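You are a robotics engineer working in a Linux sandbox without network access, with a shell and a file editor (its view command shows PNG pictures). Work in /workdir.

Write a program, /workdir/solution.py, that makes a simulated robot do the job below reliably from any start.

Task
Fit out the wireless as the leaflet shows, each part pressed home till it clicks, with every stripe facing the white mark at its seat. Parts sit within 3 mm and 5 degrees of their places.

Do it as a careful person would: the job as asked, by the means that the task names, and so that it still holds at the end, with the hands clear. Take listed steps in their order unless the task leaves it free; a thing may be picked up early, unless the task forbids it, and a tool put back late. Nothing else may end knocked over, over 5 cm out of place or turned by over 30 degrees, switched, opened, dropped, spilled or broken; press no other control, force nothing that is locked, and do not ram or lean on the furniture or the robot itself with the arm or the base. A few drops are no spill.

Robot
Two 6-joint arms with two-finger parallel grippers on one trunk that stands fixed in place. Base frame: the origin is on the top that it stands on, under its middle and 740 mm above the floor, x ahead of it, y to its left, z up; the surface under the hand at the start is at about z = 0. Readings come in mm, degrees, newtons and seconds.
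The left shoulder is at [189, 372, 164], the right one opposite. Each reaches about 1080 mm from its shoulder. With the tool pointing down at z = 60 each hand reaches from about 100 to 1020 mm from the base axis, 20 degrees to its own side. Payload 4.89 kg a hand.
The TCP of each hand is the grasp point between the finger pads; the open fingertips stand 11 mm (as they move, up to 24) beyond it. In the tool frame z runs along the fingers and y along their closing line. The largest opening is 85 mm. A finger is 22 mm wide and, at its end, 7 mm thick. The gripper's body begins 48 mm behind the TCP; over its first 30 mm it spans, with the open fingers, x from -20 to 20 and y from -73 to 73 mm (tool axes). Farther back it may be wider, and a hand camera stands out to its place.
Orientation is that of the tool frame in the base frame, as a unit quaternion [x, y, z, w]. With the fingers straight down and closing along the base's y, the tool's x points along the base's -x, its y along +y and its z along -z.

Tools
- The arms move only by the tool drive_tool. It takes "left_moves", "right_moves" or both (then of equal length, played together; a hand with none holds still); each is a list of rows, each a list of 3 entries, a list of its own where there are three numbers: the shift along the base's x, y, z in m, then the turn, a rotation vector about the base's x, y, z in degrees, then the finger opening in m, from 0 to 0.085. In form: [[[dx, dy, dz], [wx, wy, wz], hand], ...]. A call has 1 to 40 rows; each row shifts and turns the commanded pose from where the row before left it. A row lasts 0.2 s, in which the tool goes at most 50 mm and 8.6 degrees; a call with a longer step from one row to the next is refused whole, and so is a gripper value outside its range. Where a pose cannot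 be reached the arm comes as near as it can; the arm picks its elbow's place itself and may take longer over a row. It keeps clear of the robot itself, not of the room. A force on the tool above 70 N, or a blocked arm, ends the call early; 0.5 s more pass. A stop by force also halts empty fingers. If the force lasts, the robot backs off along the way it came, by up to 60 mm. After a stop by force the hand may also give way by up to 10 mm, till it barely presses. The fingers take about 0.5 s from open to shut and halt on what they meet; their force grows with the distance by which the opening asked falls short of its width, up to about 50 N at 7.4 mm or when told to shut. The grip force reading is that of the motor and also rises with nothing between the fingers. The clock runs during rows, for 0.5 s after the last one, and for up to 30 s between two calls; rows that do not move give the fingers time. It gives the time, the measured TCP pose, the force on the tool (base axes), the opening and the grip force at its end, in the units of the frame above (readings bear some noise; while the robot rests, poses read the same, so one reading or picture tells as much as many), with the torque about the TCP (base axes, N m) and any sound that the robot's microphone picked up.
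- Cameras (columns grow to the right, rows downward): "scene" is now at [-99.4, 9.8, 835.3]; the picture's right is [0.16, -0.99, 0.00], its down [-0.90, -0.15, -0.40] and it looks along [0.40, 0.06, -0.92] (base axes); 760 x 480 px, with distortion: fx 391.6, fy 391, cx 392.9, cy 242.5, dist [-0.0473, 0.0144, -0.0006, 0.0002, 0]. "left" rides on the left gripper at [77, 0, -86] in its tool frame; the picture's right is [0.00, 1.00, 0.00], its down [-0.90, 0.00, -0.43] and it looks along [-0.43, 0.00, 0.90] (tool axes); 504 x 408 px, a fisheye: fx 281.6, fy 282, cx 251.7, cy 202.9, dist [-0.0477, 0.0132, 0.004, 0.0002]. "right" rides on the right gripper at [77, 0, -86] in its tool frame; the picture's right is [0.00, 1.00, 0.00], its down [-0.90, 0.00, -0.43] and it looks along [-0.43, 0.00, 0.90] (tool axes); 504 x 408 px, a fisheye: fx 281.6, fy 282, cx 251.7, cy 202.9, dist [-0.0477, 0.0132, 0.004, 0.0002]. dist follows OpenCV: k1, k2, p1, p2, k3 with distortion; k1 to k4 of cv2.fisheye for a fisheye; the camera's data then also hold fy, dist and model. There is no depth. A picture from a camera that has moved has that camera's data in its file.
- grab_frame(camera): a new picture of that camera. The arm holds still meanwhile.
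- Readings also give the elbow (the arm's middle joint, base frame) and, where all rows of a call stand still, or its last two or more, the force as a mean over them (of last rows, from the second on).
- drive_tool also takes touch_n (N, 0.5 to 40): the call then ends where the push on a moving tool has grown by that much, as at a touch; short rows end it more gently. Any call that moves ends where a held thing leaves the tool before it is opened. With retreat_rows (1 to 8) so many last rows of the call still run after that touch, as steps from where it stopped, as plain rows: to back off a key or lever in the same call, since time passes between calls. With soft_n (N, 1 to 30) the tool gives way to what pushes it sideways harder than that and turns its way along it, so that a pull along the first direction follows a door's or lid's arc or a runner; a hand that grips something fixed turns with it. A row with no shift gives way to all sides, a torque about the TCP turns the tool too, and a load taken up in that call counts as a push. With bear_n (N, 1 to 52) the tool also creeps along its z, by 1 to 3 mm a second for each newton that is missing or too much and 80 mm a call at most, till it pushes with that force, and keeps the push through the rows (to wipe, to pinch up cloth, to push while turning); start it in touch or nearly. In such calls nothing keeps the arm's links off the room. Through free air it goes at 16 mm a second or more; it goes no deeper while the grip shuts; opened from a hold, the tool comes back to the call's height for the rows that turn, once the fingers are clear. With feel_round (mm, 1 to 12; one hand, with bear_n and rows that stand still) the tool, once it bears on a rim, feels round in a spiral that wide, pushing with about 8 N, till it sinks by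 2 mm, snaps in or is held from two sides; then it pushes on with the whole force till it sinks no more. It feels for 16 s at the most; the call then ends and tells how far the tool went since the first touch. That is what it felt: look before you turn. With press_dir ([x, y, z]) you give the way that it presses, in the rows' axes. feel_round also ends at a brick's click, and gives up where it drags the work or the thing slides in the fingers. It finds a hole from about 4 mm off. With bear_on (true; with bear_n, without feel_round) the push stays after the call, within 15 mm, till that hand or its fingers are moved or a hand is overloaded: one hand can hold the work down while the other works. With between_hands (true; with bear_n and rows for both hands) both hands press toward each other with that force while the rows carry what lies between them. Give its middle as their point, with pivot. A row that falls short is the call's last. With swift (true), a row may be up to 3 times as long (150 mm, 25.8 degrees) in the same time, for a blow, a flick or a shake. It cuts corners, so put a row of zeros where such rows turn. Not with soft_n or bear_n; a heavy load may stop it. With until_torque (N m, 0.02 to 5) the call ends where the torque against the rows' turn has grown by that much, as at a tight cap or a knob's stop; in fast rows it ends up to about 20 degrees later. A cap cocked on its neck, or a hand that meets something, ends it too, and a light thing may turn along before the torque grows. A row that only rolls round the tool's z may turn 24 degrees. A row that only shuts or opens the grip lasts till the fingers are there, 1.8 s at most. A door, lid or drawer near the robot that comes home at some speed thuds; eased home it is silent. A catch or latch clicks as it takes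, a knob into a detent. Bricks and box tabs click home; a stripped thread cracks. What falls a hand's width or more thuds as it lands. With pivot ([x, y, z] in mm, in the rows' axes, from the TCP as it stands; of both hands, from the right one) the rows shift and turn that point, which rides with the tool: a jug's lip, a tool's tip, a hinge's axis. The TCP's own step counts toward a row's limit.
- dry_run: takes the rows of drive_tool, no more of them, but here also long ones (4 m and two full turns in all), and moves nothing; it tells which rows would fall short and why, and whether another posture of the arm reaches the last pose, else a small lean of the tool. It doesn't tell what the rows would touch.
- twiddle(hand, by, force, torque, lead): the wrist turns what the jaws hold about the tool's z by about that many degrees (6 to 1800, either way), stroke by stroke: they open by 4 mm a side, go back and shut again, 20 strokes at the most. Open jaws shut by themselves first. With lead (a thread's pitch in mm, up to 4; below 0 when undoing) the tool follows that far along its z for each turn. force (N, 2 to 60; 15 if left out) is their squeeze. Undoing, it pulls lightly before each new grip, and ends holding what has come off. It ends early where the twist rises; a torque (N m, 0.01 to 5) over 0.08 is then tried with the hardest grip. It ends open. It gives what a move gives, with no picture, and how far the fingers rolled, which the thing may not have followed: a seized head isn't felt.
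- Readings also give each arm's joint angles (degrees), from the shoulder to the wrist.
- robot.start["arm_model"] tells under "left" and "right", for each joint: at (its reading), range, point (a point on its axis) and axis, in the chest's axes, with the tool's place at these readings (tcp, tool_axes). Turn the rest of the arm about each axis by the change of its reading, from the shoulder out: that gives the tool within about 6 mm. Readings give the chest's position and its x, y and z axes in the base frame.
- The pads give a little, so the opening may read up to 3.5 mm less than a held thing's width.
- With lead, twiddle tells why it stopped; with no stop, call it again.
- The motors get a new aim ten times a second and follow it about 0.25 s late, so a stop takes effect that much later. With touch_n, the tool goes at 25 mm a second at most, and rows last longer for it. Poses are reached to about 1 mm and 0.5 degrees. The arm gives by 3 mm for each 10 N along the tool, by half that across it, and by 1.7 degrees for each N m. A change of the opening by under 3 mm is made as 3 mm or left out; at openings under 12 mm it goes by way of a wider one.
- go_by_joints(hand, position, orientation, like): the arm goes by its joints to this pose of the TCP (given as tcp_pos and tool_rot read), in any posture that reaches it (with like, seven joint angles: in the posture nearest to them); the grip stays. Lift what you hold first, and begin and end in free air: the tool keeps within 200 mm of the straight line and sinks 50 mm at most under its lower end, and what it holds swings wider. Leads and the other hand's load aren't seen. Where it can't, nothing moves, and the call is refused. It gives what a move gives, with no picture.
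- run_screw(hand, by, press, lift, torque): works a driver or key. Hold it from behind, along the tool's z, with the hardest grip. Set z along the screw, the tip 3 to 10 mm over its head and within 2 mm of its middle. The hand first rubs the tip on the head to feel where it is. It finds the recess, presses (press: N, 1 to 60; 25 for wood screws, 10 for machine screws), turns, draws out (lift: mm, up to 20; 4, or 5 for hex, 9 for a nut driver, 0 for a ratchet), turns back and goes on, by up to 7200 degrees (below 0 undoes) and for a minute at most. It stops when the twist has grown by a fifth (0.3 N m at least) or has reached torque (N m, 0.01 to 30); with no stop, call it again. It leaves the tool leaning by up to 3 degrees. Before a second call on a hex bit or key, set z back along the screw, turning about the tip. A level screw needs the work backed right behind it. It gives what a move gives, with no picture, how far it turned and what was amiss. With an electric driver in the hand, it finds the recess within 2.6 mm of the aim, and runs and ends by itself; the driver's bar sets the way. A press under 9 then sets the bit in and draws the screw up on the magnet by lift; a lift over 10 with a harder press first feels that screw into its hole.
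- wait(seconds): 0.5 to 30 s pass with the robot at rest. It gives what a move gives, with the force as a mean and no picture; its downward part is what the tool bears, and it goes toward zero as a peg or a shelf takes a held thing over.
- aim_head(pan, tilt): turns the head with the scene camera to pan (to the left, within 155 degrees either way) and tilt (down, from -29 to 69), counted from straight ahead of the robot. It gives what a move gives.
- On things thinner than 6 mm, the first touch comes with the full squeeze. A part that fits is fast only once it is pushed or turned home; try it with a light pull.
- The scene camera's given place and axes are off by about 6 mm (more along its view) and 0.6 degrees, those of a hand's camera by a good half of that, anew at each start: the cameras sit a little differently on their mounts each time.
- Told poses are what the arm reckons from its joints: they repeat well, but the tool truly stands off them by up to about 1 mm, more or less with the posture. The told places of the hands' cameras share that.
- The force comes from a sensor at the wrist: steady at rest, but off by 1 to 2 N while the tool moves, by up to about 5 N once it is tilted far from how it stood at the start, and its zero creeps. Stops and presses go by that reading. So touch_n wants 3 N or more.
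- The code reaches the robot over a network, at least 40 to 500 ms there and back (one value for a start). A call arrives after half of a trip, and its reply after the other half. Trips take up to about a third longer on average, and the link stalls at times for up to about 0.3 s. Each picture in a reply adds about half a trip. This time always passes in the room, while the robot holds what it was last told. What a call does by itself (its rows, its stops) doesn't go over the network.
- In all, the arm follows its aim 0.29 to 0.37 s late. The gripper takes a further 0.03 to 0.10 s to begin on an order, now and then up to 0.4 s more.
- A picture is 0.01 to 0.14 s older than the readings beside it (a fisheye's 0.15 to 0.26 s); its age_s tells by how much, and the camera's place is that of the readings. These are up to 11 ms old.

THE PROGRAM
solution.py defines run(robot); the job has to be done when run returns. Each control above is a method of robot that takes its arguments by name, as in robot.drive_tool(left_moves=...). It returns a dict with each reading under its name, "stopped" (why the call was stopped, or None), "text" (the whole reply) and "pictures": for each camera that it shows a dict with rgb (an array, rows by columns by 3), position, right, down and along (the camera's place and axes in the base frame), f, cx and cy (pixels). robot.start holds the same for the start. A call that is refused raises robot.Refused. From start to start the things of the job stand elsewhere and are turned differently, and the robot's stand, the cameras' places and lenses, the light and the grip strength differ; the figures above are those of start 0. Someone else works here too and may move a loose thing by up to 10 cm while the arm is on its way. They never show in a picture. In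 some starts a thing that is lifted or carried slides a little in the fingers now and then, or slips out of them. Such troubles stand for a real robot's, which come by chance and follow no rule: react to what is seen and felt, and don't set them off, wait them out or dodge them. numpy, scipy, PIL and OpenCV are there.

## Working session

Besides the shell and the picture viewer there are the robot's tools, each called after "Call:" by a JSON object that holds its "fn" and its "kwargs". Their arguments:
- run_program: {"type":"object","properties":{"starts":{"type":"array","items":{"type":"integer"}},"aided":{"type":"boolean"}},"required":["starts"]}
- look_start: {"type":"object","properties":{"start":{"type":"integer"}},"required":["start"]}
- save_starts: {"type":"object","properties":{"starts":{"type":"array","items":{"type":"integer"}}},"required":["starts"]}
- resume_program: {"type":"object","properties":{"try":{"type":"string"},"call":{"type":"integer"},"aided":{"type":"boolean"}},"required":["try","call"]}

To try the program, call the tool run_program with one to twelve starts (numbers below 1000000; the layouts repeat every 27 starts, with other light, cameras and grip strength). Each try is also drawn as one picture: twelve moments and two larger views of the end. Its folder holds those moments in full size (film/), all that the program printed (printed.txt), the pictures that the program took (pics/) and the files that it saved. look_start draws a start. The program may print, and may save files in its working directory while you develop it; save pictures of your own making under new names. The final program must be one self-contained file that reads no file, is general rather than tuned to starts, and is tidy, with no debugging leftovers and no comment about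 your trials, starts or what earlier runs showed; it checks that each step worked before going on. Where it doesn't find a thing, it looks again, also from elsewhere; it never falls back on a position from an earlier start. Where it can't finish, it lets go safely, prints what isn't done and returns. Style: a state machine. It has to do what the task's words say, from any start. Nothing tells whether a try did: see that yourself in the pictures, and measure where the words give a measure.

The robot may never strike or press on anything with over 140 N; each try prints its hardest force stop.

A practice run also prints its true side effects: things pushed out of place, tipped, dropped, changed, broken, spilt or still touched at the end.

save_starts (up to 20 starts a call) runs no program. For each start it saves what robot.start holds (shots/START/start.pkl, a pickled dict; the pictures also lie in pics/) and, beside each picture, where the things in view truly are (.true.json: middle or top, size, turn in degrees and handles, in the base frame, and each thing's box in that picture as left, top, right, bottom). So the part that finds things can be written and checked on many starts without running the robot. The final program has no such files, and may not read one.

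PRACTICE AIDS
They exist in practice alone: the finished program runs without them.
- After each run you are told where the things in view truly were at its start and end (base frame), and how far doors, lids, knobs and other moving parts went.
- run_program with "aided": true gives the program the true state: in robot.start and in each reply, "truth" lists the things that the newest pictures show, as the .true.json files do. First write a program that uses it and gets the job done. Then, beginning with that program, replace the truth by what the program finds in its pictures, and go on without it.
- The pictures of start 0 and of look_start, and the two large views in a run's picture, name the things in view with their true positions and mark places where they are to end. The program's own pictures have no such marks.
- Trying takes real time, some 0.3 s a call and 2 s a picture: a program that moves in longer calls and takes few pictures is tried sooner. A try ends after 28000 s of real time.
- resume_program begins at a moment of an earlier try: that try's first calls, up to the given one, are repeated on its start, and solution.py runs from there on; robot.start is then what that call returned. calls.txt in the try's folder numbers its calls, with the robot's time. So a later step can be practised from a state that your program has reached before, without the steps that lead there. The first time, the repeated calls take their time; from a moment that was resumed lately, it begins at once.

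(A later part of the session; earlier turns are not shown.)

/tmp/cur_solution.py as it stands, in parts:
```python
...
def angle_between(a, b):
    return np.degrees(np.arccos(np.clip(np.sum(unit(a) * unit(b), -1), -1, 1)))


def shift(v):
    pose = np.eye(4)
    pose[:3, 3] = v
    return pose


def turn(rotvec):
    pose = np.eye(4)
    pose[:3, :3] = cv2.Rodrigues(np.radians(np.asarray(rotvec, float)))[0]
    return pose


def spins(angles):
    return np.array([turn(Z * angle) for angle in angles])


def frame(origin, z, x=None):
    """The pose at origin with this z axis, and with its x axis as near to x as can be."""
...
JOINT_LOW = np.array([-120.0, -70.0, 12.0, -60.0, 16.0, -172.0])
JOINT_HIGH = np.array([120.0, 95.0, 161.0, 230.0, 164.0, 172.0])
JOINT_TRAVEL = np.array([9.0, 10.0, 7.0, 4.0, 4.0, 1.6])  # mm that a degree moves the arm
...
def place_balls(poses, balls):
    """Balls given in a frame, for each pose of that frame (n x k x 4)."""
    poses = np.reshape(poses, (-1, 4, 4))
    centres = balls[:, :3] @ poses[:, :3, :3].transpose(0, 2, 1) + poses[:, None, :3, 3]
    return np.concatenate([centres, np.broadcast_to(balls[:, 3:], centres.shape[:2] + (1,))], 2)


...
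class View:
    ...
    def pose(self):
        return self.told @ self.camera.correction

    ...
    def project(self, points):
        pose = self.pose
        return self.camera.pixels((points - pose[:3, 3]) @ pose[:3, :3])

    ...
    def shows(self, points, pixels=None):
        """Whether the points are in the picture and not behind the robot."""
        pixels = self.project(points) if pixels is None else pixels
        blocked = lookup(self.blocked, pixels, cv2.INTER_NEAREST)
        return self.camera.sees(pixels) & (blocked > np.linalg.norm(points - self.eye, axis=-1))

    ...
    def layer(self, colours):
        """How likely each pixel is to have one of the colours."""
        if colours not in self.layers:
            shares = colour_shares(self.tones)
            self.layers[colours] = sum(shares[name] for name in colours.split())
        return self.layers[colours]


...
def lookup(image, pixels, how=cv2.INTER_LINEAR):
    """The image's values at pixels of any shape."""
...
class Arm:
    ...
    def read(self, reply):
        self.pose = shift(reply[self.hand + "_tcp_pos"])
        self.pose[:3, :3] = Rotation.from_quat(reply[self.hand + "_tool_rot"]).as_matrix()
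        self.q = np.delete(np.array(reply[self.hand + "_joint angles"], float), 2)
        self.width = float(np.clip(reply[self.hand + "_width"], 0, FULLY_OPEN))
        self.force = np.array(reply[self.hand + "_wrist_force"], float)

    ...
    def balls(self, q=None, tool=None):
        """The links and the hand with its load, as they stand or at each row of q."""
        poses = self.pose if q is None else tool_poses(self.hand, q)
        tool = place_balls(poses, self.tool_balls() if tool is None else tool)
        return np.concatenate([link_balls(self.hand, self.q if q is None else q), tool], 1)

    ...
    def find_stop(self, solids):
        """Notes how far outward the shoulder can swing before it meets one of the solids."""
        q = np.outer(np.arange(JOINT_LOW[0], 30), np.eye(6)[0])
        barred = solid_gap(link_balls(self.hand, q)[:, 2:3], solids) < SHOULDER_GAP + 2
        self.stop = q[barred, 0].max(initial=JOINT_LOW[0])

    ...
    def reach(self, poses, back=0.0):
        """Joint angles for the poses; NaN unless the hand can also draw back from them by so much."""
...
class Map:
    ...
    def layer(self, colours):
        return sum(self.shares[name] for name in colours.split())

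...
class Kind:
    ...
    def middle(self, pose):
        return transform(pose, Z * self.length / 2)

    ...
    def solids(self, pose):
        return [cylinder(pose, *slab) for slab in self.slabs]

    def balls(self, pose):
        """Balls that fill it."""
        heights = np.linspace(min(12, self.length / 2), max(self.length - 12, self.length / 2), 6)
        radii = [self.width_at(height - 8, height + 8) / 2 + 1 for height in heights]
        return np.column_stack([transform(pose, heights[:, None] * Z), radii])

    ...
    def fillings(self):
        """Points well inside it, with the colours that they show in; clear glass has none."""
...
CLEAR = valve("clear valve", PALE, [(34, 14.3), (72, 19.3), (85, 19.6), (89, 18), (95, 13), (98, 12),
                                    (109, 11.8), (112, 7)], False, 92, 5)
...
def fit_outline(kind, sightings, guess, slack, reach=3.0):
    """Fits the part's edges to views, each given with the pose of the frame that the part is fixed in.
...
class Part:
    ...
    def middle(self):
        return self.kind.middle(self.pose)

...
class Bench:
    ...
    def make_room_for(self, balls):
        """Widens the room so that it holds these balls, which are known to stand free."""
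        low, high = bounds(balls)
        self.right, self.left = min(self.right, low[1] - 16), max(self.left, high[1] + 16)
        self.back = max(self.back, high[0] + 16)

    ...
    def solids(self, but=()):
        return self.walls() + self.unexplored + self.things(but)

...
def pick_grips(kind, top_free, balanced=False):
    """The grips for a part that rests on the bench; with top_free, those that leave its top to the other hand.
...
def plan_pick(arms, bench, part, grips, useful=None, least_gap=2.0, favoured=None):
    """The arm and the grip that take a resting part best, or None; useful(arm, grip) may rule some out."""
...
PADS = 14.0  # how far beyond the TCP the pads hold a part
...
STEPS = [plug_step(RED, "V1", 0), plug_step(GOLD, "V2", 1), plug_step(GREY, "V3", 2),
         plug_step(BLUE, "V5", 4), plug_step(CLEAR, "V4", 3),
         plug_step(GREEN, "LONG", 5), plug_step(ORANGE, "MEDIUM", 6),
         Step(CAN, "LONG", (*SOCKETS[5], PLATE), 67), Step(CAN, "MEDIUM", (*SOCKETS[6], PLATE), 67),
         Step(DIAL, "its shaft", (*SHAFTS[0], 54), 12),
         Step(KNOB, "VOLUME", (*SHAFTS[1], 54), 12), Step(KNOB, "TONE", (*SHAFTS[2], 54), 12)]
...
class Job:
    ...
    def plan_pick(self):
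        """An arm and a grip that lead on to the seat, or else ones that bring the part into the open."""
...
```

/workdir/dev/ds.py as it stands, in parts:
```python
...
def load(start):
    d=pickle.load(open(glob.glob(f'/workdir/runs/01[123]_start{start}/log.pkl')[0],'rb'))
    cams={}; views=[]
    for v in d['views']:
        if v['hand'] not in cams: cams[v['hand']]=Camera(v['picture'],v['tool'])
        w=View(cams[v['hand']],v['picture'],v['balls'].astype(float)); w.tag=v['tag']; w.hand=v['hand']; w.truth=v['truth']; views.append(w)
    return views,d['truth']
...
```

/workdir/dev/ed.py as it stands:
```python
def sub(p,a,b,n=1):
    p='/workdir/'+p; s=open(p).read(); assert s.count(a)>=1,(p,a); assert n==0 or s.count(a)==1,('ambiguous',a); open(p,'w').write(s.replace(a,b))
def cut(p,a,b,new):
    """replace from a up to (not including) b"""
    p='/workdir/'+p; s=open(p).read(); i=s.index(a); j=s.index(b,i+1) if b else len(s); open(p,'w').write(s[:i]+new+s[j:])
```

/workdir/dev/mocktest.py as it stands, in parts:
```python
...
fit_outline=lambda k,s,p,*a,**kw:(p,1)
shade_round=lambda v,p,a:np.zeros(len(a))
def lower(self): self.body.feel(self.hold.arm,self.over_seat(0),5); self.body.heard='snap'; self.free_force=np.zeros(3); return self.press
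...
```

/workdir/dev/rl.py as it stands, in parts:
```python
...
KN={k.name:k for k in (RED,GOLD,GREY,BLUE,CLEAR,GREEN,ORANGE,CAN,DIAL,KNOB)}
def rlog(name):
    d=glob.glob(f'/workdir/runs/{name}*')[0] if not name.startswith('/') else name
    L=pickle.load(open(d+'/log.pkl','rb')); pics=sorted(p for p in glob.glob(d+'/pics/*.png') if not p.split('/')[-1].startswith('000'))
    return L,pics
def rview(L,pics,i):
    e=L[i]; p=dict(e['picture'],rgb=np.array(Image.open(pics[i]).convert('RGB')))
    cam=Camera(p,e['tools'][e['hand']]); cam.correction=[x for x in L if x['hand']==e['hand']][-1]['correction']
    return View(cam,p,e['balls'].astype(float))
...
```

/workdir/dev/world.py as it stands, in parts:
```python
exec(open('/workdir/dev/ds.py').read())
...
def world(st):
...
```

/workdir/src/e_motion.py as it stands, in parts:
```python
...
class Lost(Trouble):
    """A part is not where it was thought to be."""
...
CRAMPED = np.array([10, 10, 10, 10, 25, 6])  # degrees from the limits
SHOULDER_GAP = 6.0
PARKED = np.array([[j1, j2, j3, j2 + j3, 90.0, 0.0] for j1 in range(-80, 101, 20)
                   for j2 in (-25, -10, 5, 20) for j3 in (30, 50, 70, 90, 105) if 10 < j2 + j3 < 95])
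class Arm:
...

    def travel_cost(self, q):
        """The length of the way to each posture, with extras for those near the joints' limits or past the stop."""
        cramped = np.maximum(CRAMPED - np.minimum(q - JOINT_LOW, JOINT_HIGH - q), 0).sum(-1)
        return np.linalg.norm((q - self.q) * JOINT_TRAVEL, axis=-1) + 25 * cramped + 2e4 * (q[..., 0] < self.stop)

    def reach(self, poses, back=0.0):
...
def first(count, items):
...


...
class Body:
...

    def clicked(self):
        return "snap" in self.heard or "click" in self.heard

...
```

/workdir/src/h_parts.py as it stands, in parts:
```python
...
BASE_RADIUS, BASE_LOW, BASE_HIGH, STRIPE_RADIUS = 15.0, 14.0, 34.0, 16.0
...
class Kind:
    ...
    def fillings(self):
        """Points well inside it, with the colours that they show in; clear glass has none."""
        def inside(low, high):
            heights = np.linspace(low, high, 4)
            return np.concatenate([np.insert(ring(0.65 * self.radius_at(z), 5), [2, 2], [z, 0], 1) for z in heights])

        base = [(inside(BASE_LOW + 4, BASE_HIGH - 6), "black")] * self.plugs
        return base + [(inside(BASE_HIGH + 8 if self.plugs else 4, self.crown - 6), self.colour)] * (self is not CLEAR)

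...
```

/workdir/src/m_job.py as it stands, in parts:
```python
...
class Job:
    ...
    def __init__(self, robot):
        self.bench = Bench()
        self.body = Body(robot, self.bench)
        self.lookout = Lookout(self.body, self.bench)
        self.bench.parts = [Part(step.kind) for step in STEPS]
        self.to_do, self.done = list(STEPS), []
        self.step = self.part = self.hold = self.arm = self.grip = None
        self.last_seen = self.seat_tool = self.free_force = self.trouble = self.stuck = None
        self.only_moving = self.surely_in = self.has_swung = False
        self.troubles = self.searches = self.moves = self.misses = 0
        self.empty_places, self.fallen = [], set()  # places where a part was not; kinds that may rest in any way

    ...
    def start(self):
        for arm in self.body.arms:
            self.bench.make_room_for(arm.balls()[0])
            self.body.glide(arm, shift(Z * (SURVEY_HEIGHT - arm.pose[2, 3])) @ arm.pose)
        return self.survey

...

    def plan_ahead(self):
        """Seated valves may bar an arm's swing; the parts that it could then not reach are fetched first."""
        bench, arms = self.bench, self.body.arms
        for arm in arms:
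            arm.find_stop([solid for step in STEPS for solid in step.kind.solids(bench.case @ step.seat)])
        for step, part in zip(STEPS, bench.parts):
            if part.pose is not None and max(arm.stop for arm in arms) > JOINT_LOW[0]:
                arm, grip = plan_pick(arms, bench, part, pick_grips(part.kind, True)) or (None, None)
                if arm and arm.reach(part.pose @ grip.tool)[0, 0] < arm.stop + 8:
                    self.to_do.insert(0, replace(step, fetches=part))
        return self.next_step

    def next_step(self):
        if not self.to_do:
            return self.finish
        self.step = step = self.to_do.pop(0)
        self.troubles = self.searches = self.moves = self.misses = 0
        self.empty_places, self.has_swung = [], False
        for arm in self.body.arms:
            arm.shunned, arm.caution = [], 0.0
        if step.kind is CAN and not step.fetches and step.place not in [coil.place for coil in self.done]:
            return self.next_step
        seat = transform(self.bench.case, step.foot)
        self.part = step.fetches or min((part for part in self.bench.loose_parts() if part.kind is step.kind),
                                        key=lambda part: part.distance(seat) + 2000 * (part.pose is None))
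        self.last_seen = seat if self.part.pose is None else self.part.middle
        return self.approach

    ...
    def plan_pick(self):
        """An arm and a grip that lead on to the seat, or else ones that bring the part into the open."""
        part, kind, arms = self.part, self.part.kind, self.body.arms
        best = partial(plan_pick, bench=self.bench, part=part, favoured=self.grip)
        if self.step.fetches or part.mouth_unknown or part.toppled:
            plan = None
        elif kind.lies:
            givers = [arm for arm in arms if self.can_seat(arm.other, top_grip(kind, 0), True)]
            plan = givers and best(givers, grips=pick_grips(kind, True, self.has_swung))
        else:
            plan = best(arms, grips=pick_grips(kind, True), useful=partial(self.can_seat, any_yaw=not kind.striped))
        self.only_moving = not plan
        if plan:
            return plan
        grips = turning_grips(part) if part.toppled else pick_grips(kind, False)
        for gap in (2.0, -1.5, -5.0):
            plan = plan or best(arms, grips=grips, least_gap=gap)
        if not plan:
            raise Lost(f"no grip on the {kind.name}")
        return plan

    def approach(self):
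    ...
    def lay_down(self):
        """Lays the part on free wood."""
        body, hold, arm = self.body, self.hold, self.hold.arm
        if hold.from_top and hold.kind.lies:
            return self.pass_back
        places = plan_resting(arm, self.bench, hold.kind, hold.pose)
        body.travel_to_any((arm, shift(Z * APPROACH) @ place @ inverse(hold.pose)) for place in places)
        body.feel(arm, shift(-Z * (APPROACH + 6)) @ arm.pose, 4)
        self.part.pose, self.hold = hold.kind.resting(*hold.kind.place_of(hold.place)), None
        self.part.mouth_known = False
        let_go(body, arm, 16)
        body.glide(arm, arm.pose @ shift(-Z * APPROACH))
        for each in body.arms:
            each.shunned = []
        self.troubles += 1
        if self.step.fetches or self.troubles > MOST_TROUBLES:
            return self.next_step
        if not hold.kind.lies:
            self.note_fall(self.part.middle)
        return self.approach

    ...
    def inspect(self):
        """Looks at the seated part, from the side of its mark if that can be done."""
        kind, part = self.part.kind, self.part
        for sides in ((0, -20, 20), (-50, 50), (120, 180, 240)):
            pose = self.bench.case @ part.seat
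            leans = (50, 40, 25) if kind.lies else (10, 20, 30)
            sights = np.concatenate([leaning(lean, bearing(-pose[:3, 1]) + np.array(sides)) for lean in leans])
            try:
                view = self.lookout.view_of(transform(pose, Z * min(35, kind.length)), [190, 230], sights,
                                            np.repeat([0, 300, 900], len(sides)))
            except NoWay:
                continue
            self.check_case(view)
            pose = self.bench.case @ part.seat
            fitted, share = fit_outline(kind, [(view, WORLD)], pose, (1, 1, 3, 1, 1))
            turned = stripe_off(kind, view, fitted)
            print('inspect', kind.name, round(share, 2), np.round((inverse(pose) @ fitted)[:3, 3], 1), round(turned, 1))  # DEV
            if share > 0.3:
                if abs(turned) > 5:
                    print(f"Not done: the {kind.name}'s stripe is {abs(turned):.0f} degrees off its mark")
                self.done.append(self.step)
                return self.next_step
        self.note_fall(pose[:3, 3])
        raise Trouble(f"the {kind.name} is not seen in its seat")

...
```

View /workdir/v/a.png

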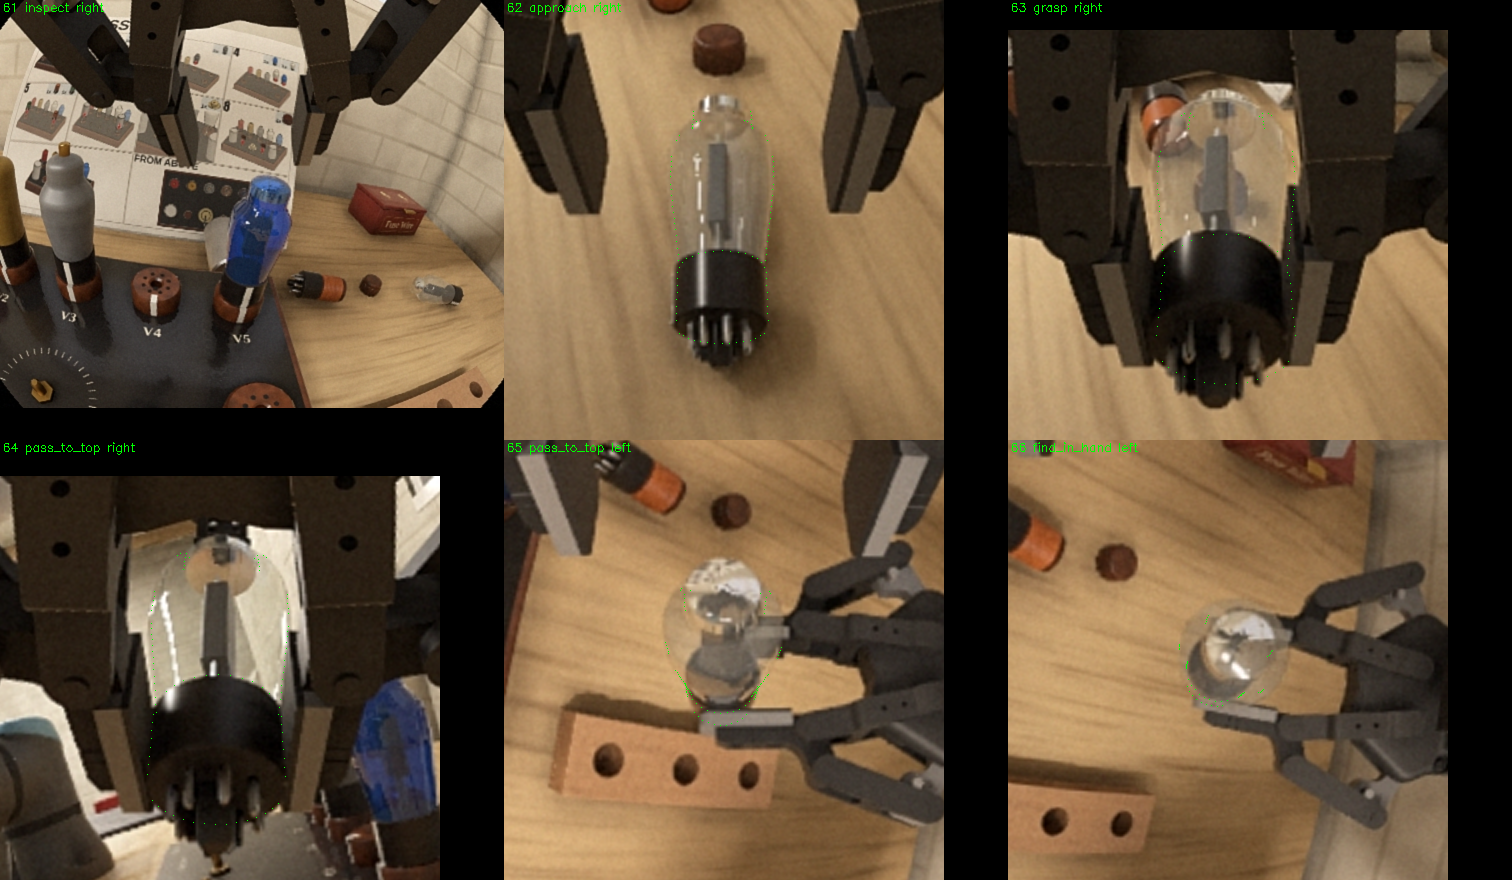

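```bash
cd /workdir && python3 dev/holdset.py 023 025 026 2>&1 | tail -15 && cat > /tmp/cl.py <<'E'
import sys; sys.argv=sys.argv[:1]
src=open('/workdir/dev/holdset.py').read().split("if __name__")[0]
exec(src)
H=pickle.load(open('/workdir/dev/holdset.pkl','rb'))
old=colour_fits
def new(kind, sightings, poses):
    fits, counts = np.zeros((2, len(poses)))
    for view, holder in sightings:
        places = holder @ poses
        end_on = angle_between(view.eye - places[:, :3, 3], places[:, :3, 2]) < 35
        for points, colours in kind.fillings:
            points = place_balls(places, points)[..., :3]
            pixels = view.project(points)
            shown = view.shows(points, pixels) & ~(end_on & (colours == "black"))[:, None]
            fits += np.sum(lookup(view.layer(colours), pixels) * shown, 1)
            counts += shown.sum(1)
    return fits / np.maximum(counts, 12)
import collections
R=collections.defaultdict(list); cache={}
for h in H:
    if h['state']!='pass_to_top' or h['err']>5 or not KN[h['kind']].plugs: continue
    if h['run'] not in cache: cache={h['run']:rlog(h['run'])}
    L,pics=cache[h['run']]; e=L[h['idx'][0]]; tool=e['tools'][e['hold'][0]]; k=KN[h['kind']]
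    S=[(rview(L,pics,j),tool) for j in h['idx']]
    gs=[h['true']]+[shift(Z*PADS)@turn(Y*a)@shift(-Z*PADS)@h['true'] for a in (-55,-30,30,55)]
    for gi,g in enumerate(gs):
        p,share=fit_outline(k,S,g,(3,3,4,4,4),reach=4.)
        if gi and angle_between(p[:3,2],h['true'][:3,2])<10: continue
        R[k.name,gi>0].append((share,old(k,S,p[None])[0],new(k,S,p[None])[0]))
for k,v in sorted(R.items()):
    v=np.array(v); P=[0,10,50,90,100]
    print(k,len(v),'share',np.percentile(v[:,0],P),'old',np.percentile(.7*v[:,0]+.3*v[:,1],P),'new',np.percentile(.7*v[:,0]+.3*v[:,2],P))
E
python3 /tmp/cl.py
```

```text
start46 [41] grey valve grasp off 57 err 3.5
start46 [47, 48] grey valve pass_to_top off 91 err 1.5
start49 [93] orange coil measure off 2 err 7.0
start50 [51] blue valve grasp off 68 err 7.2
start50 [56] blue valve grasp off 57 err 4.7
start53 [80] can grasp off 54 err 1.6
start54 [47] green coil grasp off 3 err 7.2
start57 [52] green coil measure off 4 err 6.7
start60 [18, 19] red valve pass_to_top off 24 err 2.0
start61 [53] grey valve grasp off 45 err 3.7
start61 [54, 55] grey valve pass_to_top off 50 err 1.7
start63 [52] blue valve grasp off 71 err 3.1
start65 [83] green coil measure off 4 err 6.4
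603
('blue valve', False) 18 share [0.61 0.68 0.73 0.81 0.93] old [0.59 0.62 0.68 0.72 0.81] new [0.62 0.64 0.72 0.77 0.85]
('blue valve', True) 72 share [0.16 0.23 0.35 0.47 0.5 ] old [0.17 0.22 0.35 0.42 0.47] new [0.17 0.22 0.35 0.43 0.49]
('clear valve', False) 28 share [0.47 0.52 0.58 0.7  0.77] old [0.43 0.45 0.51 0.63 0.69] new [0.42 0.49 0.6  0.68 0.72]
('clear valve', True) 112 share [0.17 0.21 0.34 0.43 0.5 ] old [0.18 0.24 0.35 0.45 0.51] new [0.18 0.24 0.38 0.47 0.55]
('gold valve', False) 19 share [0.65 0.76 0.87 0.93 0.94] old [0.62 0.67 0.76 0.81 0.84] new [0.67 0.72 0.81 0.87 0.89]
('gold valve', True) 76 share [0.14 0.22 0.33 0.4  0.65] old [0.16 0.22 0.32 0.39 0.53] new [0.16 0.22 0.33 0.41 0.55]
('green coil', False) 23 share [0.54 0.63 0.77 0.86 0.87] old [0.47 0.57 0.67 0.75 0.76] new [0.48 0.6  0.71 0.79 0.8 ]
('green coil', True) 92 share [0.15 0.23 0.32 0.42 0.5 ] old [0.16 0.22 0.32 0.41 0.51] new [0.16 0.22 0.33 0.44 0.57]
('grey valve', False) 20 share [0.53 0.64 0.71 0.79 0.85] old [0.56 0.63 0.66 0.75 0.8 ] new [0.6  0.65 0.71 0.79 0.86]
('grey valve', True) 80 share [0.14 0.2  0.3  0.4  0.51] old [0.18 0.24 0.34 0.41 0.46] new [0.18 0.24 0.35 0.43 0.48]
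('orange coil', False) 17 share [0.59 0.65 0.77 0.82 0.86] old [0.53 0.57 0.64 0.71 0.75] new [0.57 0.61 0.67 0.75 0.8 ]
('orange coil', True) 68 share [0.16 0.24 0.35 0.46 0.54] old [0.15 0.23 0.33 0.43 0.51] new [0.15 0.23 0.34 0.44 0.56]
('red valve', False) 18 share [0.72 0.78 0.9  0.92 0.93] old [0.65 0.67 0.78 0.81 0.82] new [0.7  0.71 0.82 0.86 0.87]
('red valve', True) 72 share [0.22 0.27 0.34 0.49 0.66] old [0.2  0.27 0.32 0.44 0.53] new [0.2  0.27 0.32 0.47 0.56]
```

```bash
cd /workdir && sed -n 1,75p src/f_sight.py && cat > /tmp/cl2.py <<'E'
src=open('/tmp/cl.py').read().split("import collections")[0]
exec(src)
import collections
R=collections.defaultdict(list); cache={}
base=CLEAR.fillings[:1]
an=np.array([[x,y,z,0] for z in np.linspace(48,82,5) for x,y in ((1.5,0),(-1.5,0),(0,1.5),(0,-1.5))])
for h in H:
    if h['state'] not in('pass_to_top','grasp') or h['err']>5 or h['kind']!='clear valve': continue
    if h['run'] not in cache: cache={h['run']:rlog(h['run'])}
    L,pics=cache[h['run']]; e=L[h['idx'][0]]; tool=e['tools'][e['hold'][0]]; k=KN[h['kind']]
    S=[(rview(L,pics,j),tool) for j in h['idx']]
    gs=[h['true']]+[shift(Z*PADS)@turn(Y*a)@shift(-Z*PADS)@h['true'] for a in (-55,-30,30,55)]
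    for gi,g in enumerate(gs):
        p,share=fit_outline(k,S,g,(3,3,4,4,4) if len(S)>1 else (1,1,4,3,3),reach=4.)
        if gi and angle_between(p[:3,2],h['true'][:3,2])<10: continue
        row=[share]
        for fill in (base,base+[(an,'grey black')],[(base[0][0],'grey black'),(an,'grey black')],[(base[0][0],'grey black')],base+[(an,'grey')]):
            k.__dict__['fillings']=fill; row+= [old(k,S,p[None])[0],new(k,S,p[None])[0]]
        R[h['state'],gi>0].append(row)
for k,v in sorted(R.items()):
    v=np.array(v); P=[0,10,50,90,100]
    print(k,len(v))
    for j in range(1,v.shape[1]): print('   ',j,np.percentile(.7*v[:,0]+.3*v[:,j],P))
E
python3 /tmp/cl2.py
```

```text
# ---------------------------------------------------------------- finding things by their colours

COLOURS = {  # tones relative to the wood, and how far they spread
    "wood": ([0.0, 0.0, 0.0], [0.25, 0.026, 0.045]),
    "rack": ([0.0, 0.075, 0.03], [0.2, 0.03, 0.05]),
    "cream": ([0.08, -0.09, 0.04], [0.16, 0.025, 0.04]),
    "black": ([-1.2, -0.1, 0.21], [0.35, 0.07, 0.08]),
    "grey": ([-0.25, -0.15, 0.27], [0.25, 0.045, 0.05]),
    "glass": ([-0.03, -0.09, 0.16], [0.18, 0.04, 0.05]),
    "white": ([0.35, -0.15, 0.26], [0.22, 0.045, 0.06]),
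    "red": ([-0.7, 0.72, 0.17], [0.3, 0.17, 0.08]),
    "gold": ([-0.33, 0.05, -0.34], [0.28, 0.05, 0.1]),
    "green": ([-0.76, -0.68, -0.21], [0.3, 0.18, 0.1]),
    "orange": ([-0.55, 0.42, -0.35], [0.3, 0.08, 0.11]),
    "blue": ([-0.7, -0.4, 0.73], [0.3, 0.13, 0.13]),
    "brown": ([-0.8, 0.27, -0.01], [0.3, 0.08, 0.09])}

PALE, DARK, WOODEN = "grey white glass", "brown black", "wood rack cream"


def colour_shares(tones):
    """How likely each colour is, given the tones."""
    odds = {}
    for name, (mean, spread) in COLOURS.items():
        off = np.square((tones - np.float32(mean)) / np.float32(spread)) @ np.ones(3, np.float32)
        odds[name] = np.float32(np.prod(spread) ** -0.5) / (1 + off / 6) ** 5
    total = sum(odds.values()) + 0.01
    return {name: value / total for name, value in odds.items()}


def patch(x_range, y_range, step=4.0):
    """Points (x, y) that cover a rectangle."""
    xs, ys = (np.linspace(a, b, int(abs(b - a) / step) + 1) for a, b in (x_range, y_range))
    return grid(xs, ys).reshape(-1, 3)[:, :2]


def ring(radius, count=16, centre=(0, 0)):
    return heading(np.arange(count) * 360 / count)[:, :2] * radius + centre


def border(half_x, half_y, step=12.0):
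    return np.concatenate([patch((-half_x, half_x), (y, y), step) for y in (-half_y, half_y)]
                          + [patch((x, x), (-half_y, half_y), step) for x in (-half_x, half_x)])


class Map:
    """The colours that the views show on a level plane, seen from above."""

    def __init__(self, views, height, area, step, hiding=()):
        self.origin, self.step = np.array([area[0], area[2]], float), step
        self.cells = grid(np.arange(area[0], area[1], step), np.arange(area[2], area[3], step), height)
        total, weights = np.zeros(self.cells.shape, np.float32), np.zeros(self.cells.shape[:2], np.float32)
        for view in views:
            distance = np.linalg.norm(self.cells - view.eye, axis=2)
            near = distance < 2.0 * (view.eye[2] - height)
            points = self.cells[near]
            if len(points):
                pixels = view.project(points)
                seen = view.shows(points, pixels)
                for solid in hiding:
                    seen &= ~solid.hides(view.eye, points)
                weight = seen * ((view.eye[2] - height) / distance[near]) ** 8 * (400 / distance[near]) ** 5
                weight *= np.where(lookup(view.rgb, pixels)[:, 0] > 250, 0.1, 1.0)
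                total[near] += lookup(view.tones, pixels) * weight[:, None]
                weights[near] += weight
        self.seen = np.pad(weights[1:-1, 1:-1] > 0, 1)
        self.tones = total / (weights[..., None] + 1e-12)
        self.shares = {name: share * self.seen for name, share in colour_shares(self.tones).items()}

    def layer(self, colours):
        return sum(self.shares[name] for name in colours.split())

    def scores(self, pattern, places):
('grasp', False) 21
    1 [0.55 0.57 0.65 0.75 0.76]
    2 [0.55 0.57 0.65 0.75 0.76]
    3 [0.48 0.55 0.63 0.7  0.73]
    4 [0.48 0.55 0.63 0.7  0.73]
    5 [0.49 0.56 0.65 0.71 0.75]
    6 [0.49 0.56 0.65 0.71 0.75]
    7 [0.56 0.6  0.68 0.76 0.79]
    8 [0.56 0.6  0.68 0.76 0.79]
    9 [0.45 0.52 0.61 0.68 0.73]
    10 [0.45 0.52 0.61 0.68 0.73]
('grasp', True) 84
    1 [0.17 0.35 0.48 0.58 0.77]
    2 [0.17 0.35 0.48 0.58 0.77]
    3 [0.22 0.32 0.44 0.59 0.81]
    4 [0.22 0.32 0.44 0.59 0.81]
    5 [0.25 0.33 0.45 0.6  0.83]
    6 [0.25 0.33 0.45 0.6  0.83]
    7 [0.19 0.37 0.51 0.59 0.82]
    8 [0.19 0.37 0.51 0.59 0.82]
    9 [0.12 0.3  0.41 0.49 0.67]
    10 [0.12 0.3  0.41 0.49 0.67]
('pass_to_top', False) 28
    1 [0.43 0.45 0.51 0.63 0.69]
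    2 [0.42 0.49 0.6  0.68 0.72]
    3 [0.41 0.45 0.52 0.6  0.72]
    4 [0.43 0.47 0.55 0.62 0.73]
    5 [0.45 0.49 0.56 0.65 0.74]
    6 [0.45 0.49 0.56 0.65 0.74]
    7 [0.48 0.52 0.59 0.7  0.74]
    8 [0.48 0.52 0.59 0.7  0.74]
    9 [0.4  0.45 0.51 0.6  0.68]
    10 [0.42 0.47 0.52 0.62 0.68]
('pass_to_top', True) 112
    1 [0.18 0.24 0.35 0.45 0.51]
    2 [0.18 0.24 0.38 0.47 0.55]
    3 [0.17 0.25 0.35 0.42 0.49]
    4 [0.17 0.25 0.36 0.44 0.49]
    5 [0.21 0.29 0.37 0.46 0.54]
    6 [0.21 0.29 0.37 0.46 0.54]
    7 [0.21 0.32 0.42 0.51 0.57]
    8 [0.21 0.32 0.42 0.51 0.57]
    9 [0.16 0.2  0.31 0.4  0.49]
    10 [0.16 0.2  0.31 0.4  0.49]
```

```bash
cd /workdir && cat > /tmp/fe.py <<'E'
import sys; sys.argv=sys.argv[:1]
exec(open('/workdir/dev/world.py').read())
for st in range(27):
    b,body=world(st); arms=body.arms
    for a in arms: b.make_room_for(a.balls()[0]); a.find_stop([s for step in STEPS for s in step.kind.solids(b.case@step.seat)])
    if max(a.stop for a in arms)<=JOINT_LOW[0]: continue
    old=[];new=[]
    for p in b.parts:
        arm,grip=plan_pick(arms,b,p,pick_grips(p.kind,True)) or (None,None)
        q=arm.reach(p.pose@grip.tool)[0] if arm else None
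        if arm and q[0]<arm.stop+8: old.append(p.kind.name)
        T=frame(p.middle+Z*20,-Z)@spins([0,90])
        qs=[a.reach(T) for a in arms]
        if not any(((q[:,0]>a.stop+8)&(q[:,2]>40)).any() for a,q in zip(arms,qs)): new.append((p.kind.name,np.round(p.middle[:2]).astype(int).tolist(),arm and (arm.hand,np.round(q[[0,2]]).tolist())))
    print(st,[a.stop for a in arms],old,new)
E
python3 /tmp/fe.py
```

```text
7 [np.float64(-120.0), np.float64(-34.0)] ['clear valve', 'can', 'dial'] [('clear valve', [536, -577], ('right', [-28.0, 132.0])), ('can', [387, -466], ('right', [-30.0, 149.0])), ('dial', [295, -614], ('right', [-66.0, 151.0])), ('knob', [186, -572], ('left', [69.0, 38.0]))]
```

```bash
cd /workdir && cat > /tmp/e1.py <<'E'
exec(open('/workdir/dev/ed.py').read())
sub('src/e_motion.py','''    def travel_cost(self, q):
        """The length of the way to each posture, with extras for those near the joints' limits or past the stop."""
        cramped = np.maximum(CRAMPED - np.minimum(q - JOINT_LOW, JOINT_HIGH - q), 0).sum(-1)
        return np.linalg.norm((q - self.q) * JOINT_TRAVEL, axis=-1) + 25 * cramped + 2e4 * (q[..., 0] < self.stop)
''','''    def at_ease(self, q, spare=0.0):
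        """Whether each posture is neither past the stop nor stretched out, with so much to spare."""
        return (q[..., 0] >= self.stop + spare) & (q[..., 2] > STRETCHED + spare)

    def travel_cost(self, q):
        """The length of the way to each posture, with extras for those near the joints' limits or not at ease."""
        cramped = np.maximum(CRAMPED - np.minimum(q - JOINT_LOW, JOINT_HIGH - q), 0).sum(-1)
        return np.linalg.norm((q - self.q) * JOINT_TRAVEL, axis=-1) + 25 * cramped + 2e4 * ~self.at_ease(q)
''')
sub('src/e_motion.py','SHOULDER_GAP = 6.0\n','STRETCHED = 28.0  # degrees of the elbow\nSHOULDER_GAP = 6.0\n')
cut('src/m_job.py','    def plan_ahead(self):','    def next_step(self):','''    def plan_ahead(self):
        """Seated valves may bar an arm's swing; a part that would then be hard to reach is fetched first."""
        bench, arms = self.bench, self.body.arms
        for arm in arms:
            arm.find_stop([solid for step in STEPS for solid in step.kind.solids(bench.case @ step.seat)])
        for step, part in zip(STEPS, bench.parts):
            if part.pose is not None and part not in self.fetched and max(arm.stop for arm in arms) > JOINT_LOW[0]:
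                above = frame(part.middle, -Z) @ spins([0, 90])
                if not any(arm.at_ease(arm.reach(above), 8).any() for arm in arms):
                    self.to_do.insert(0, replace(step, fetches=part))
                    self.fetched.append(part)
        return self.next_step

''')
sub('src/m_job.py','self.to_do, self.done = list(STEPS), []','self.to_do, self.done, self.fetched = list(STEPS), [], []')
sub('src/m_job.py','''                self.done.append(self.step)
                return self.next_step''','''                self.done.append(self.step)
                return self.plan_ahead''')
sub('src/h_parts.py','''        """Points well inside it, with the colours that they show in; clear glass has none."""''','''        """Points well inside it, with the colours that they show in; clear glass only pales what is behind it."""''')
sub('src/h_parts.py','''        base = [(inside(BASE_LOW + 4, BASE_HIGH - 6), "black")] * self.plugs
''','''        base = [(inside(BASE_LOW + 4, BASE_HIGH - 6), "black grey" if self is CLEAR else "black")] * self.plugs
''')
E
python3 /tmp/e1.py; cat src/k_lookout.py src/ia_fallen.py; cat dev/ed.py
```

```text
# ---------------------------------------------------------------- looking round

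SURVEY_HEIGHT = 370.0
FROM_ABOVE = np.concatenate([[-Z], leaning(15, range(0, 360, 60)), leaning(30, range(30, 360, 60))])
FROM_ABOVE_COSTS = 30 * angle_between(FROM_ABOVE, -Z)


class Lookout:
    """Takes the hand cameras where they are needed, and keeps what is known of the bench up to date."""

    def __init__(self, body, bench):
        self.body, self.bench, self.prints = body, bench, []

    def view_of(self, target, distances, sights=FROM_ABOVE, costs=FROM_ABOVE_COSTS, arms=None):
        goals = self.body.viewpoints(arms or self.body.arms, target, distances, sights, costs)
        return self.body.look(self.body.travel_to_any(goals, rest=3))

    def views_round(self, target, distance):
        """Views of a point from three sides, as far as they can be had."""
        views, asides = [], np.array([0, -25, 25, -50, 50])
        for side in (60, 180, 300):
            sights = np.concatenate([leaning(lean, side + asides) for lean in (34, 20)])
            with contextlib.suppress(NoWay):
                views.append(self.view_of(target, [distance], sights, np.add.outer([0, 700], 12 * abs(asides)).ravel()))
        return views

    def tour(self):
        """Views that between them show the whole bench, each taken where it adds most to those before."""
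        body, solids = self.body, self.bench.solids()
        cells = grid(np.arange(0, 661, 30), np.arange(-780, 781, 30), 20).reshape(-1, 3)
        need = np.where(np.abs(cells[:, 1]) < 660, 2.0, 0.7)

        def worth(eye):
            return np.clip((55 - angle_between(eye - cells, Z)) / 20, 0, 1)

        views, options = [body.look(arm) for arm in body.arms], []
        for arm, view in zip(body.arms, views):
            need -= np.minimum(need, view.shows(cells) * worth(view.eye))
            dx, dy, dyaw = body.rng.uniform(-1, 1, 3) * [20, 40, 20]
            poses = np.array([frame([x + dx, arm.side * y + dy, SURVEY_HEIGHT], -Z, heading(yaw + dyaw))
                              for x in (160, 250, 340, 430) for y in range(-40, 700, 90) for yaw in range(0, 360, 45)])
            q = arm.reach(poses)
            fingers = View(arm.camera, view.picture, place_balls(arm.pose, hand_balls(arm.width))[0]).blocked < 160
            for i in in_order(arm.travel_cost(q), lambda batch: arm.fits(q[batch], solids, TRANSIT_GAP)):
                eye = poses[i] @ arm.camera.mount
                links = np.concatenate([link_balls(arm.hand, q[i])[0], COLUMN_BALLS])
                shown = arm.camera.would_show(eye, cells, links, fingers)
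                options.append((arm, poses[i], q[i], shown * worth(eye[:3, 3])))
        for _ in range(11):
            gains = [np.minimum(shown, need).sum() / (1 + arm.travel_cost(q) / 2500) for arm, _, q, shown in options]
            if max(gains, default=0) < 15:
                break
            arm, pose, _, _ = options.pop(int(np.argmax(gains)))
            try:
                body.travel(arm, pose)
            except NoWay:
                continue
            views.append(body.look(arm))
            need -= np.minimum(need, views[-1].shows(cells) * worth(views[-1].eye))
        return views

    def calibrate(self):
        """Has each camera look at the sockets, turned three ways, and corrects its seat. Returns the views."""
        body, bench, views = self.body, self.bench, []
        for arm in body.arms:
            goals = first(60, body.viewpoints([arm], bench.case[:3, 3] + 60 * Z, [250], FROM_ABOVE, FROM_ABOVE_COSTS))
            for roll in (0, -120, 120):
                goals.sort(key=lambda goal: abs(arm.reach(goal[1])[0, 5] - roll)
                           + 2 * angle_between(goal[1][:3, :3] @ arm.camera.line_of_sight, -Z))
                views.append(body.look(body.travel_to_any(goals, rest=3)))
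        case = fit_case(views, bench.case, [socket_landmark(*socket) for socket in SOCKETS], [], 26, calibrate=True)
        if case is None:
            raise Trouble("the sockets were not made out")
        bench.case, self.prints = case, learn_prints(views, case, case_solids(case)[1:])
        return views

    def landmarks(self):
        """What can be seen of the case's marks, and what may stand in front of them."""
        bench = self.bench
        seated = [part for part in bench.parts if part.seat is not None]
        free = [socket for socket in SOCKETS if not any(np.allclose(part.seat[:2, 3], socket) for part in seated)]
        solids = [solid for part in seated for solid in part.kind.solids(bench.case @ part.seat)]
        solids += [box(bench.case, [x, y, PLATE + 6], [28, 28, 12]) for x, y in SOCKETS]
        return self.prints + [socket_landmark(*socket) for socket in free], solids

    def case_stayed(self, view, held=()):
        """Whether the view shows the case about where it was, or shows too little to tell; its pose is refined."""
        marks, solids = self.landmarks()
        solids += list(held)
        if sum(mark.in_sight(view, self.bench.case, solids) for mark in marks) < 3:
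            return True
        case = fit_case([view], self.bench.case, marks, solids, 6)
        if case is not None:
            self.bench.case = case
        return case is not None

    def find_case_again(self):
        """Finds the case anew, from above, after it was moved."""
        bench = self.bench
        x, y, yaw = *bench.case[:2, 3], bearing(bench.case[:3, 0])
        arms = [arm for arm in self.body.arms if not len(arm.load)]
        for offset in ([0, 0, 0], [-60, 70, 0], [-60, -70, 0]):
            view = self.view_of(np.array([x, y, PLATE]) + offset, [350], arms=arms)
            chart = Map([view], PLATE, (x - 340, x + 340, y - 340, y + 340), 5)
            place = chart.best(CASE_PATTERN, 15, yaw + np.arange(-64, 65, 8))[1]
            before, bench.case = bench.case, upright([place[0], place[1], 0], place[2])
            case = fit_case([view], bench.case, *self.landmarks(), 26)
            bench.case = before if case is None else case
            if case is not None:
                return
        raise Trouble("the case was not found again")

    def find_fallen(self, part, views, area):
        """Has a close look at the likeliest spots for a part that may rest in any way, and sets its pose."""
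        bench, kind = self.bench, part.kind
        things, spots = bench.things(but=[part]), [] if part.pose is None else [part.middle]
        spots += first(7, colour_spots(kind, views, area, things + TRUNK + bench.beyond))
        fit, best = partial(fit_fallen, kind, solids=bench.walls()[:1] + things), PLAINLY
        for rough, guess in sorted((fit(views, spot) for spot in spots), key=lambda each: -each[0])[:3]:
            if rough < best - 0.08 or best > PLAINLY and part.distance(kind.middle(guess)) < 10:
                continue
            score, pose = fit(self.views_round(kind.middle(guess), 220) + views, kind.middle(guess))
            print('fallen', np.round(kind.middle(guess)), round(rough, 2), '->', np.round(kind.middle(pose)), round(score, 2), round(kind.askew(pose)))  # DEV
            if score > best:
                best, part.pose, part.mouth_known = score, pose, False
                part.pose = pose if part.astray else kind.resting(*kind.place_of(pose))

    def find_mouth(self, can):
        """Looks at a can's ends, if that can be done, and turns its pose so that the open one is its foot."""
        darkness, things = [], self.bench.things(but=[can])
        ends = sorted((can.pose, CAN.end_for_end(can.pose)), key=lambda end: np.linalg.norm(end[:2, 3] - [300, 0]))
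        for end in ends:
            side = bearing(-end[:3, 2]) + np.array([0, -25, 25])
            sights = np.concatenate([leaning(lean, side) for lean in (40, 30, 22)])
            disc = transform(end, np.insert(ring(14, 6), 2, 0, 1))
            hidden = [any(thing.hides(end[:3, 3] - 250 * sight, disc).any() for thing in things) for sight in sights]
            costs = np.where(hidden, np.inf, np.repeat([0, 300, 900], 3))
            try:
                view = self.view_of(end[:3, 3], [200, 250], sights, costs)
            except NoWay:
                continue
            before = can.middle
            if can not in self.bench.find_parts_near(view, before) or can.distance(before) > 25:
                return
            end = can.pose if can.pose[:3, 2] @ end[:3, 2] > 0 else CAN.end_for_end(can.pose)
            darkness.append((mouth_darkness(view, end), end))
            if not 0.2 < darkness[-1][0] < 0.9:
                break
        if darkness:
            dark, end = max(darkness, key=lambda each: each[0])
            can.pose, can.mouth_known = end if dark > 0.45 or len(darkness) > 1 else CAN.end_for_end(end), True


# ---------------------------------------------------------------- parts that have fallen

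LEVELS = (0.0, RACK_TOP, PLATE, SOCKET_TOP)  # on which they may come to rest


def colour_spots(kind, views, area, things):
    """Points in space, off the things, where the views agree on the part's colour; the likeliest first."""
    cells = np.array([grid(np.arange(*area[:2], 7.0), np.arange(*area[2:], 7.0), z) for z in range(10, 91, 10)])
    likely, seen = np.zeros((2, *cells.shape[:3]), np.float32)
    for view in views:
        near = np.linalg.norm(cells - view.eye, axis=3) < 1.6 * view.eye[2]
        pixels = view.project(cells[near])
        shown = view.shows(cells[near], pixels)
        likely[near] += shown * lookup(view.layer(kind.fillings[-1][1]), pixels)
        seen[near] += shown
    likely = np.array([cv2.blur(level, (3, 3)) - cv2.blur(level, (17, 17)) for level in likely / np.maximum(seen, 2)])
    points = cells.reshape(-1, 3)[np.argsort(-likely, axis=None)[:min(4000, np.sum(likely > 0.15))]]
    points = points[solid_gap(np.insert(points, 3, 0, 1)[:, None], things) > 6]
    while len(points):
        yield points[0]
        points = points[np.linalg.norm(points[:, :2] - points[0, :2], axis=1) > 40]


@lru_cache(1)
def stances(kind):
    """The ways in which a fallen part may rest on a level, or lean on something, round the origin."""
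    slopes = (0, -12, 12, -25, 25) if kind.lies else (kind.side_lean - 90,)
    poses = [kind.resting(0, 0, yaw, slope) for slope in slopes for yaw in range(0, 360, 15)]
    poses = [shift(pose[:3, 2] * [along, along, 0]) @ pose for pose in poses
             for along in (np.arange(-0.4, 0.41, 0.1) * kind.length if kind.lies else [0])]
    on_end = [kind.resting(x, y, 0, lean - kind.lean) for lean in (90, -90) for x, y in [(0, 0), *ring(8, 6)]]
    return np.array(poses + on_end)


def fit_fallen(kind, views, spot, solids):
    """How plainly the views show the part at this spot, resting in any way on the solids; and its pose."""
    def judge(guess):
        score, pose = fit_and_score(kind, sightings, guess, (5, 5, 6, 7, 7))
        gap = solid_gap(place_balls(pose, kind.skin), solids)[0]
        if gap < -8:  # it has slid onto some known thing
            return 0.0, pose
        tipped = 0 if kind.lies else abs(kind.askew(pose) - kind.askew(guess))
        return score - 0.02 * max(abs(gap) - 3, 0) - 0.005 * tipped, pose

    sightings = [(view, WORLD) for view in best_views(views, spot[None], 4)]
    guesses = np.concatenate([shift([*spot[:2], level]) @ stances(kind) for level in LEVELS])
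    guesses = guesses[np.argsort(-colour_fits(kind, sightings, guesses))[:600]]
    guesses = guesses[np.abs(solid_gap(place_balls(guesses, kind.skin), solids)) < 7]
    fits = map(judge, unlike(kind, guesses, 14) if kind.lies else guesses[:40])
    return max(fits, key=lambda fit: fit[0], default=(0.0, shift(spot)))


def unlike(kind, poses, count):
    """The first of the poses, less those that lie nearly like one before them."""
    ends, chosen = place_balls(poses, np.array([[0, 0, 0, 0], [0, 0, kind.length, 0]])), []
    for i in range(len(poses)):
        if len(chosen) < count and np.all(np.linalg.norm(ends[chosen] - ends[i], axis=2).max(1) > 14):
            chosen.append(i)
    return poses[chosen]
def sub(p,a,b,n=1):
    p='/workdir/'+p; s=open(p).read(); assert s.count(a)>=1,(p,a); assert n==0 or s.count(a)==1,('ambiguous',a); open(p,'w').write(s.replace(a,b))
def cut(p,a,b,new):
    """replace from a up to (not including) b"""
    p='/workdir/'+p; s=open(p).read(); i=s.index(a); j=s.index(b,i+1) if b else len(s); open(p,'w').write(s[:i]+new+s[j:])
```

```bash
cd /workdir && cat > /tmp/e1.py <<'E'
exec(open('/workdir/dev/ed.py').read())
sub('src/m_job.py','''        if not plan:
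            raise Lost(f"no grip on the {kind.name}")
''','''        if not plan:
            self.body.forget_shunned()
            raise Lost(f"no grip on the {kind.name}")
''')
sub('src/m_job.py','''        for each in body.arms:
            each.shunned = []
        self.troubles += 1
''','''        body.forget_shunned()
        self.troubles += 1
''')
sub('src/m_job.py','''        for arm in self.body.arms:
            arm.shunned, arm.caution = [], 0.0
''','''        self.body.forget_shunned()
        self.body.left.caution = self.body.right.caution = 0.0
''')
sub('src/e_motion.py','''    def clicked(self):''','''    def forget_shunned(self):
        self.left.shunned, self.right.shunned = [], []

    def clicked(self):''')
E
python3 /tmp/e1.py; sed -n 60,90p dev/mocktest.py; sed -i 's/^shade_round=/stripe_off=lambda *a:0\nshade_round=/' dev/mocktest.py; (python3 dev/mocktest.py "[7,0,1,2,3,4,5,6,8,9,10,11,12]" 3 > /tmp/m1.txt 2>&1 &); timeout 560 python3 dev/mocktest.py "range(13,27)" 3 > /tmp/m2.txt 2>&1; cat /tmp/m1.txt /tmp/m2.txt
```

```text
        cpu[n]+=time.process_time()-t; cnt[n]+=1; sim[n]+=body.robot.t-s
    print=_p; print(st,f't{body.robot.t:.0f} cpu{time.process_time()-t0:.0f}',[s.kind.name for s in STEPS if s not in job.done],[f'{m} x{c}' if c>1 else m for m,c in collections.Counter(msgs).items()],flush=True)
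print({n:(cnt[n],round(cpu[n]/cnt[n],2),round(sim[n]/cnt[n],1)) for n in cnt})
7 t924 cpu21 [] ['knob:lay_down', 'dial:lay_down', 'can:lay_down', 'clear valve:lay_down', 'clear valve:pass_to_top:the clear valve is not plainly seen in the hand']
0 t832 cpu31 [] ['can:pass_to_top:the can is not plainly seen in the hand', 'dial:approach:no free way for the left arm x6']
1 t859 cpu33 [] ['gold valve:lay_down', 'gold valve:pass_to_top:the gold valve is not plainly seen in the hand', 'can:pass_to_top:the can is not plainly seen in the hand']
2 t895 cpu28 [] ['blue valve:pass_back']
3 t853 cpu30 [] []
4 t838 cpu24 [] ['green coil:pass_to_top:the green coil is not plainly seen in the hand', 'orange coil:pass_back']
5 t874 cpu37 [] ['gold valve:lay_down', "can:pass_to_top:the hands can't meet", 'can:lay_down']
6 t868 cpu34 [] ['red valve:approach:no free way for the right arm', 'red valve:lay_down']
8 t856 cpu26 [] ['gold valve:pass_to_top:the gold valve is not plainly seen in the hand']
9 t878 cpu25 [] ['green coil:pass_back']
10 t824 cpu24 [] ['grey valve:pass_back']
11 t787 cpu27 [] []
13 t797 cpu23 [] ['green coil:pass_to_top:the green coil is not plainly seen in the hand', 'can:pass_to_top:the can is not plainly seen in the hand']
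14 t845 cpu24 [] ['can:pass_to_top:the can is not plainly seen in the hand x2']
15 t834 cpu26 [] []
16 t871 cpu28 [] ['gold valve:pass_to_top:the gold valve is not plainly seen in the hand']
17 t815 cpu22 [] []
18 t736 cpu21 [] []
19 t747 cpu23 [] []
20 t803 cpu26 [] ['green coil:pass_to_top:the green coil is not plainly seen in the hand']
21 t804 cpu22 [] ['grey valve:pass_to_top:the grey valve is not plainly seen in the hand']
22 t821 cpu37 [] ['grey valve:pass_to_top:the grey valve is not plainly seen in the hand']
23 t780 cpu24 [] []
24 t890 cpu29 [] ['red valve:lay_down', 'gold valve:pass_to_top:the gold valve is not plainly seen in the hand', 'blue valve:pass_back']
25 t819 cpu26 [] ['can:pass_to_top:the can is not plainly seen in the hand']
26 t848 cpu28 [] ['grey valve:pass_back']
{'plan_ahead': (182, 0.0, 0.0), 'next_step': (182, 0.0, 0.0), 'approach': (169, 0.57, 9.1), 'grasp': (169, 0.13, 8.3), 'pass_to_top': (138, 0.35, 19.2), 'measure': (128, 0.28, 17.3), 'come_over_seat': (170, 0.53, 7.5), 'lower': (168, 0.0, 2.0), 'press': (168, 0.0, 4.2), 'inspect': (168, 0.3, 5.5), 'recover': (10, 0.0, 1.2), 'find_in_hand': (18, 0.77, 15.3), 'finish': (14, 0.0, 0.1), 'lay_down': (1, 0.06, 8.6), 'pass_back': (2, 0.49, 16.9)}
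```

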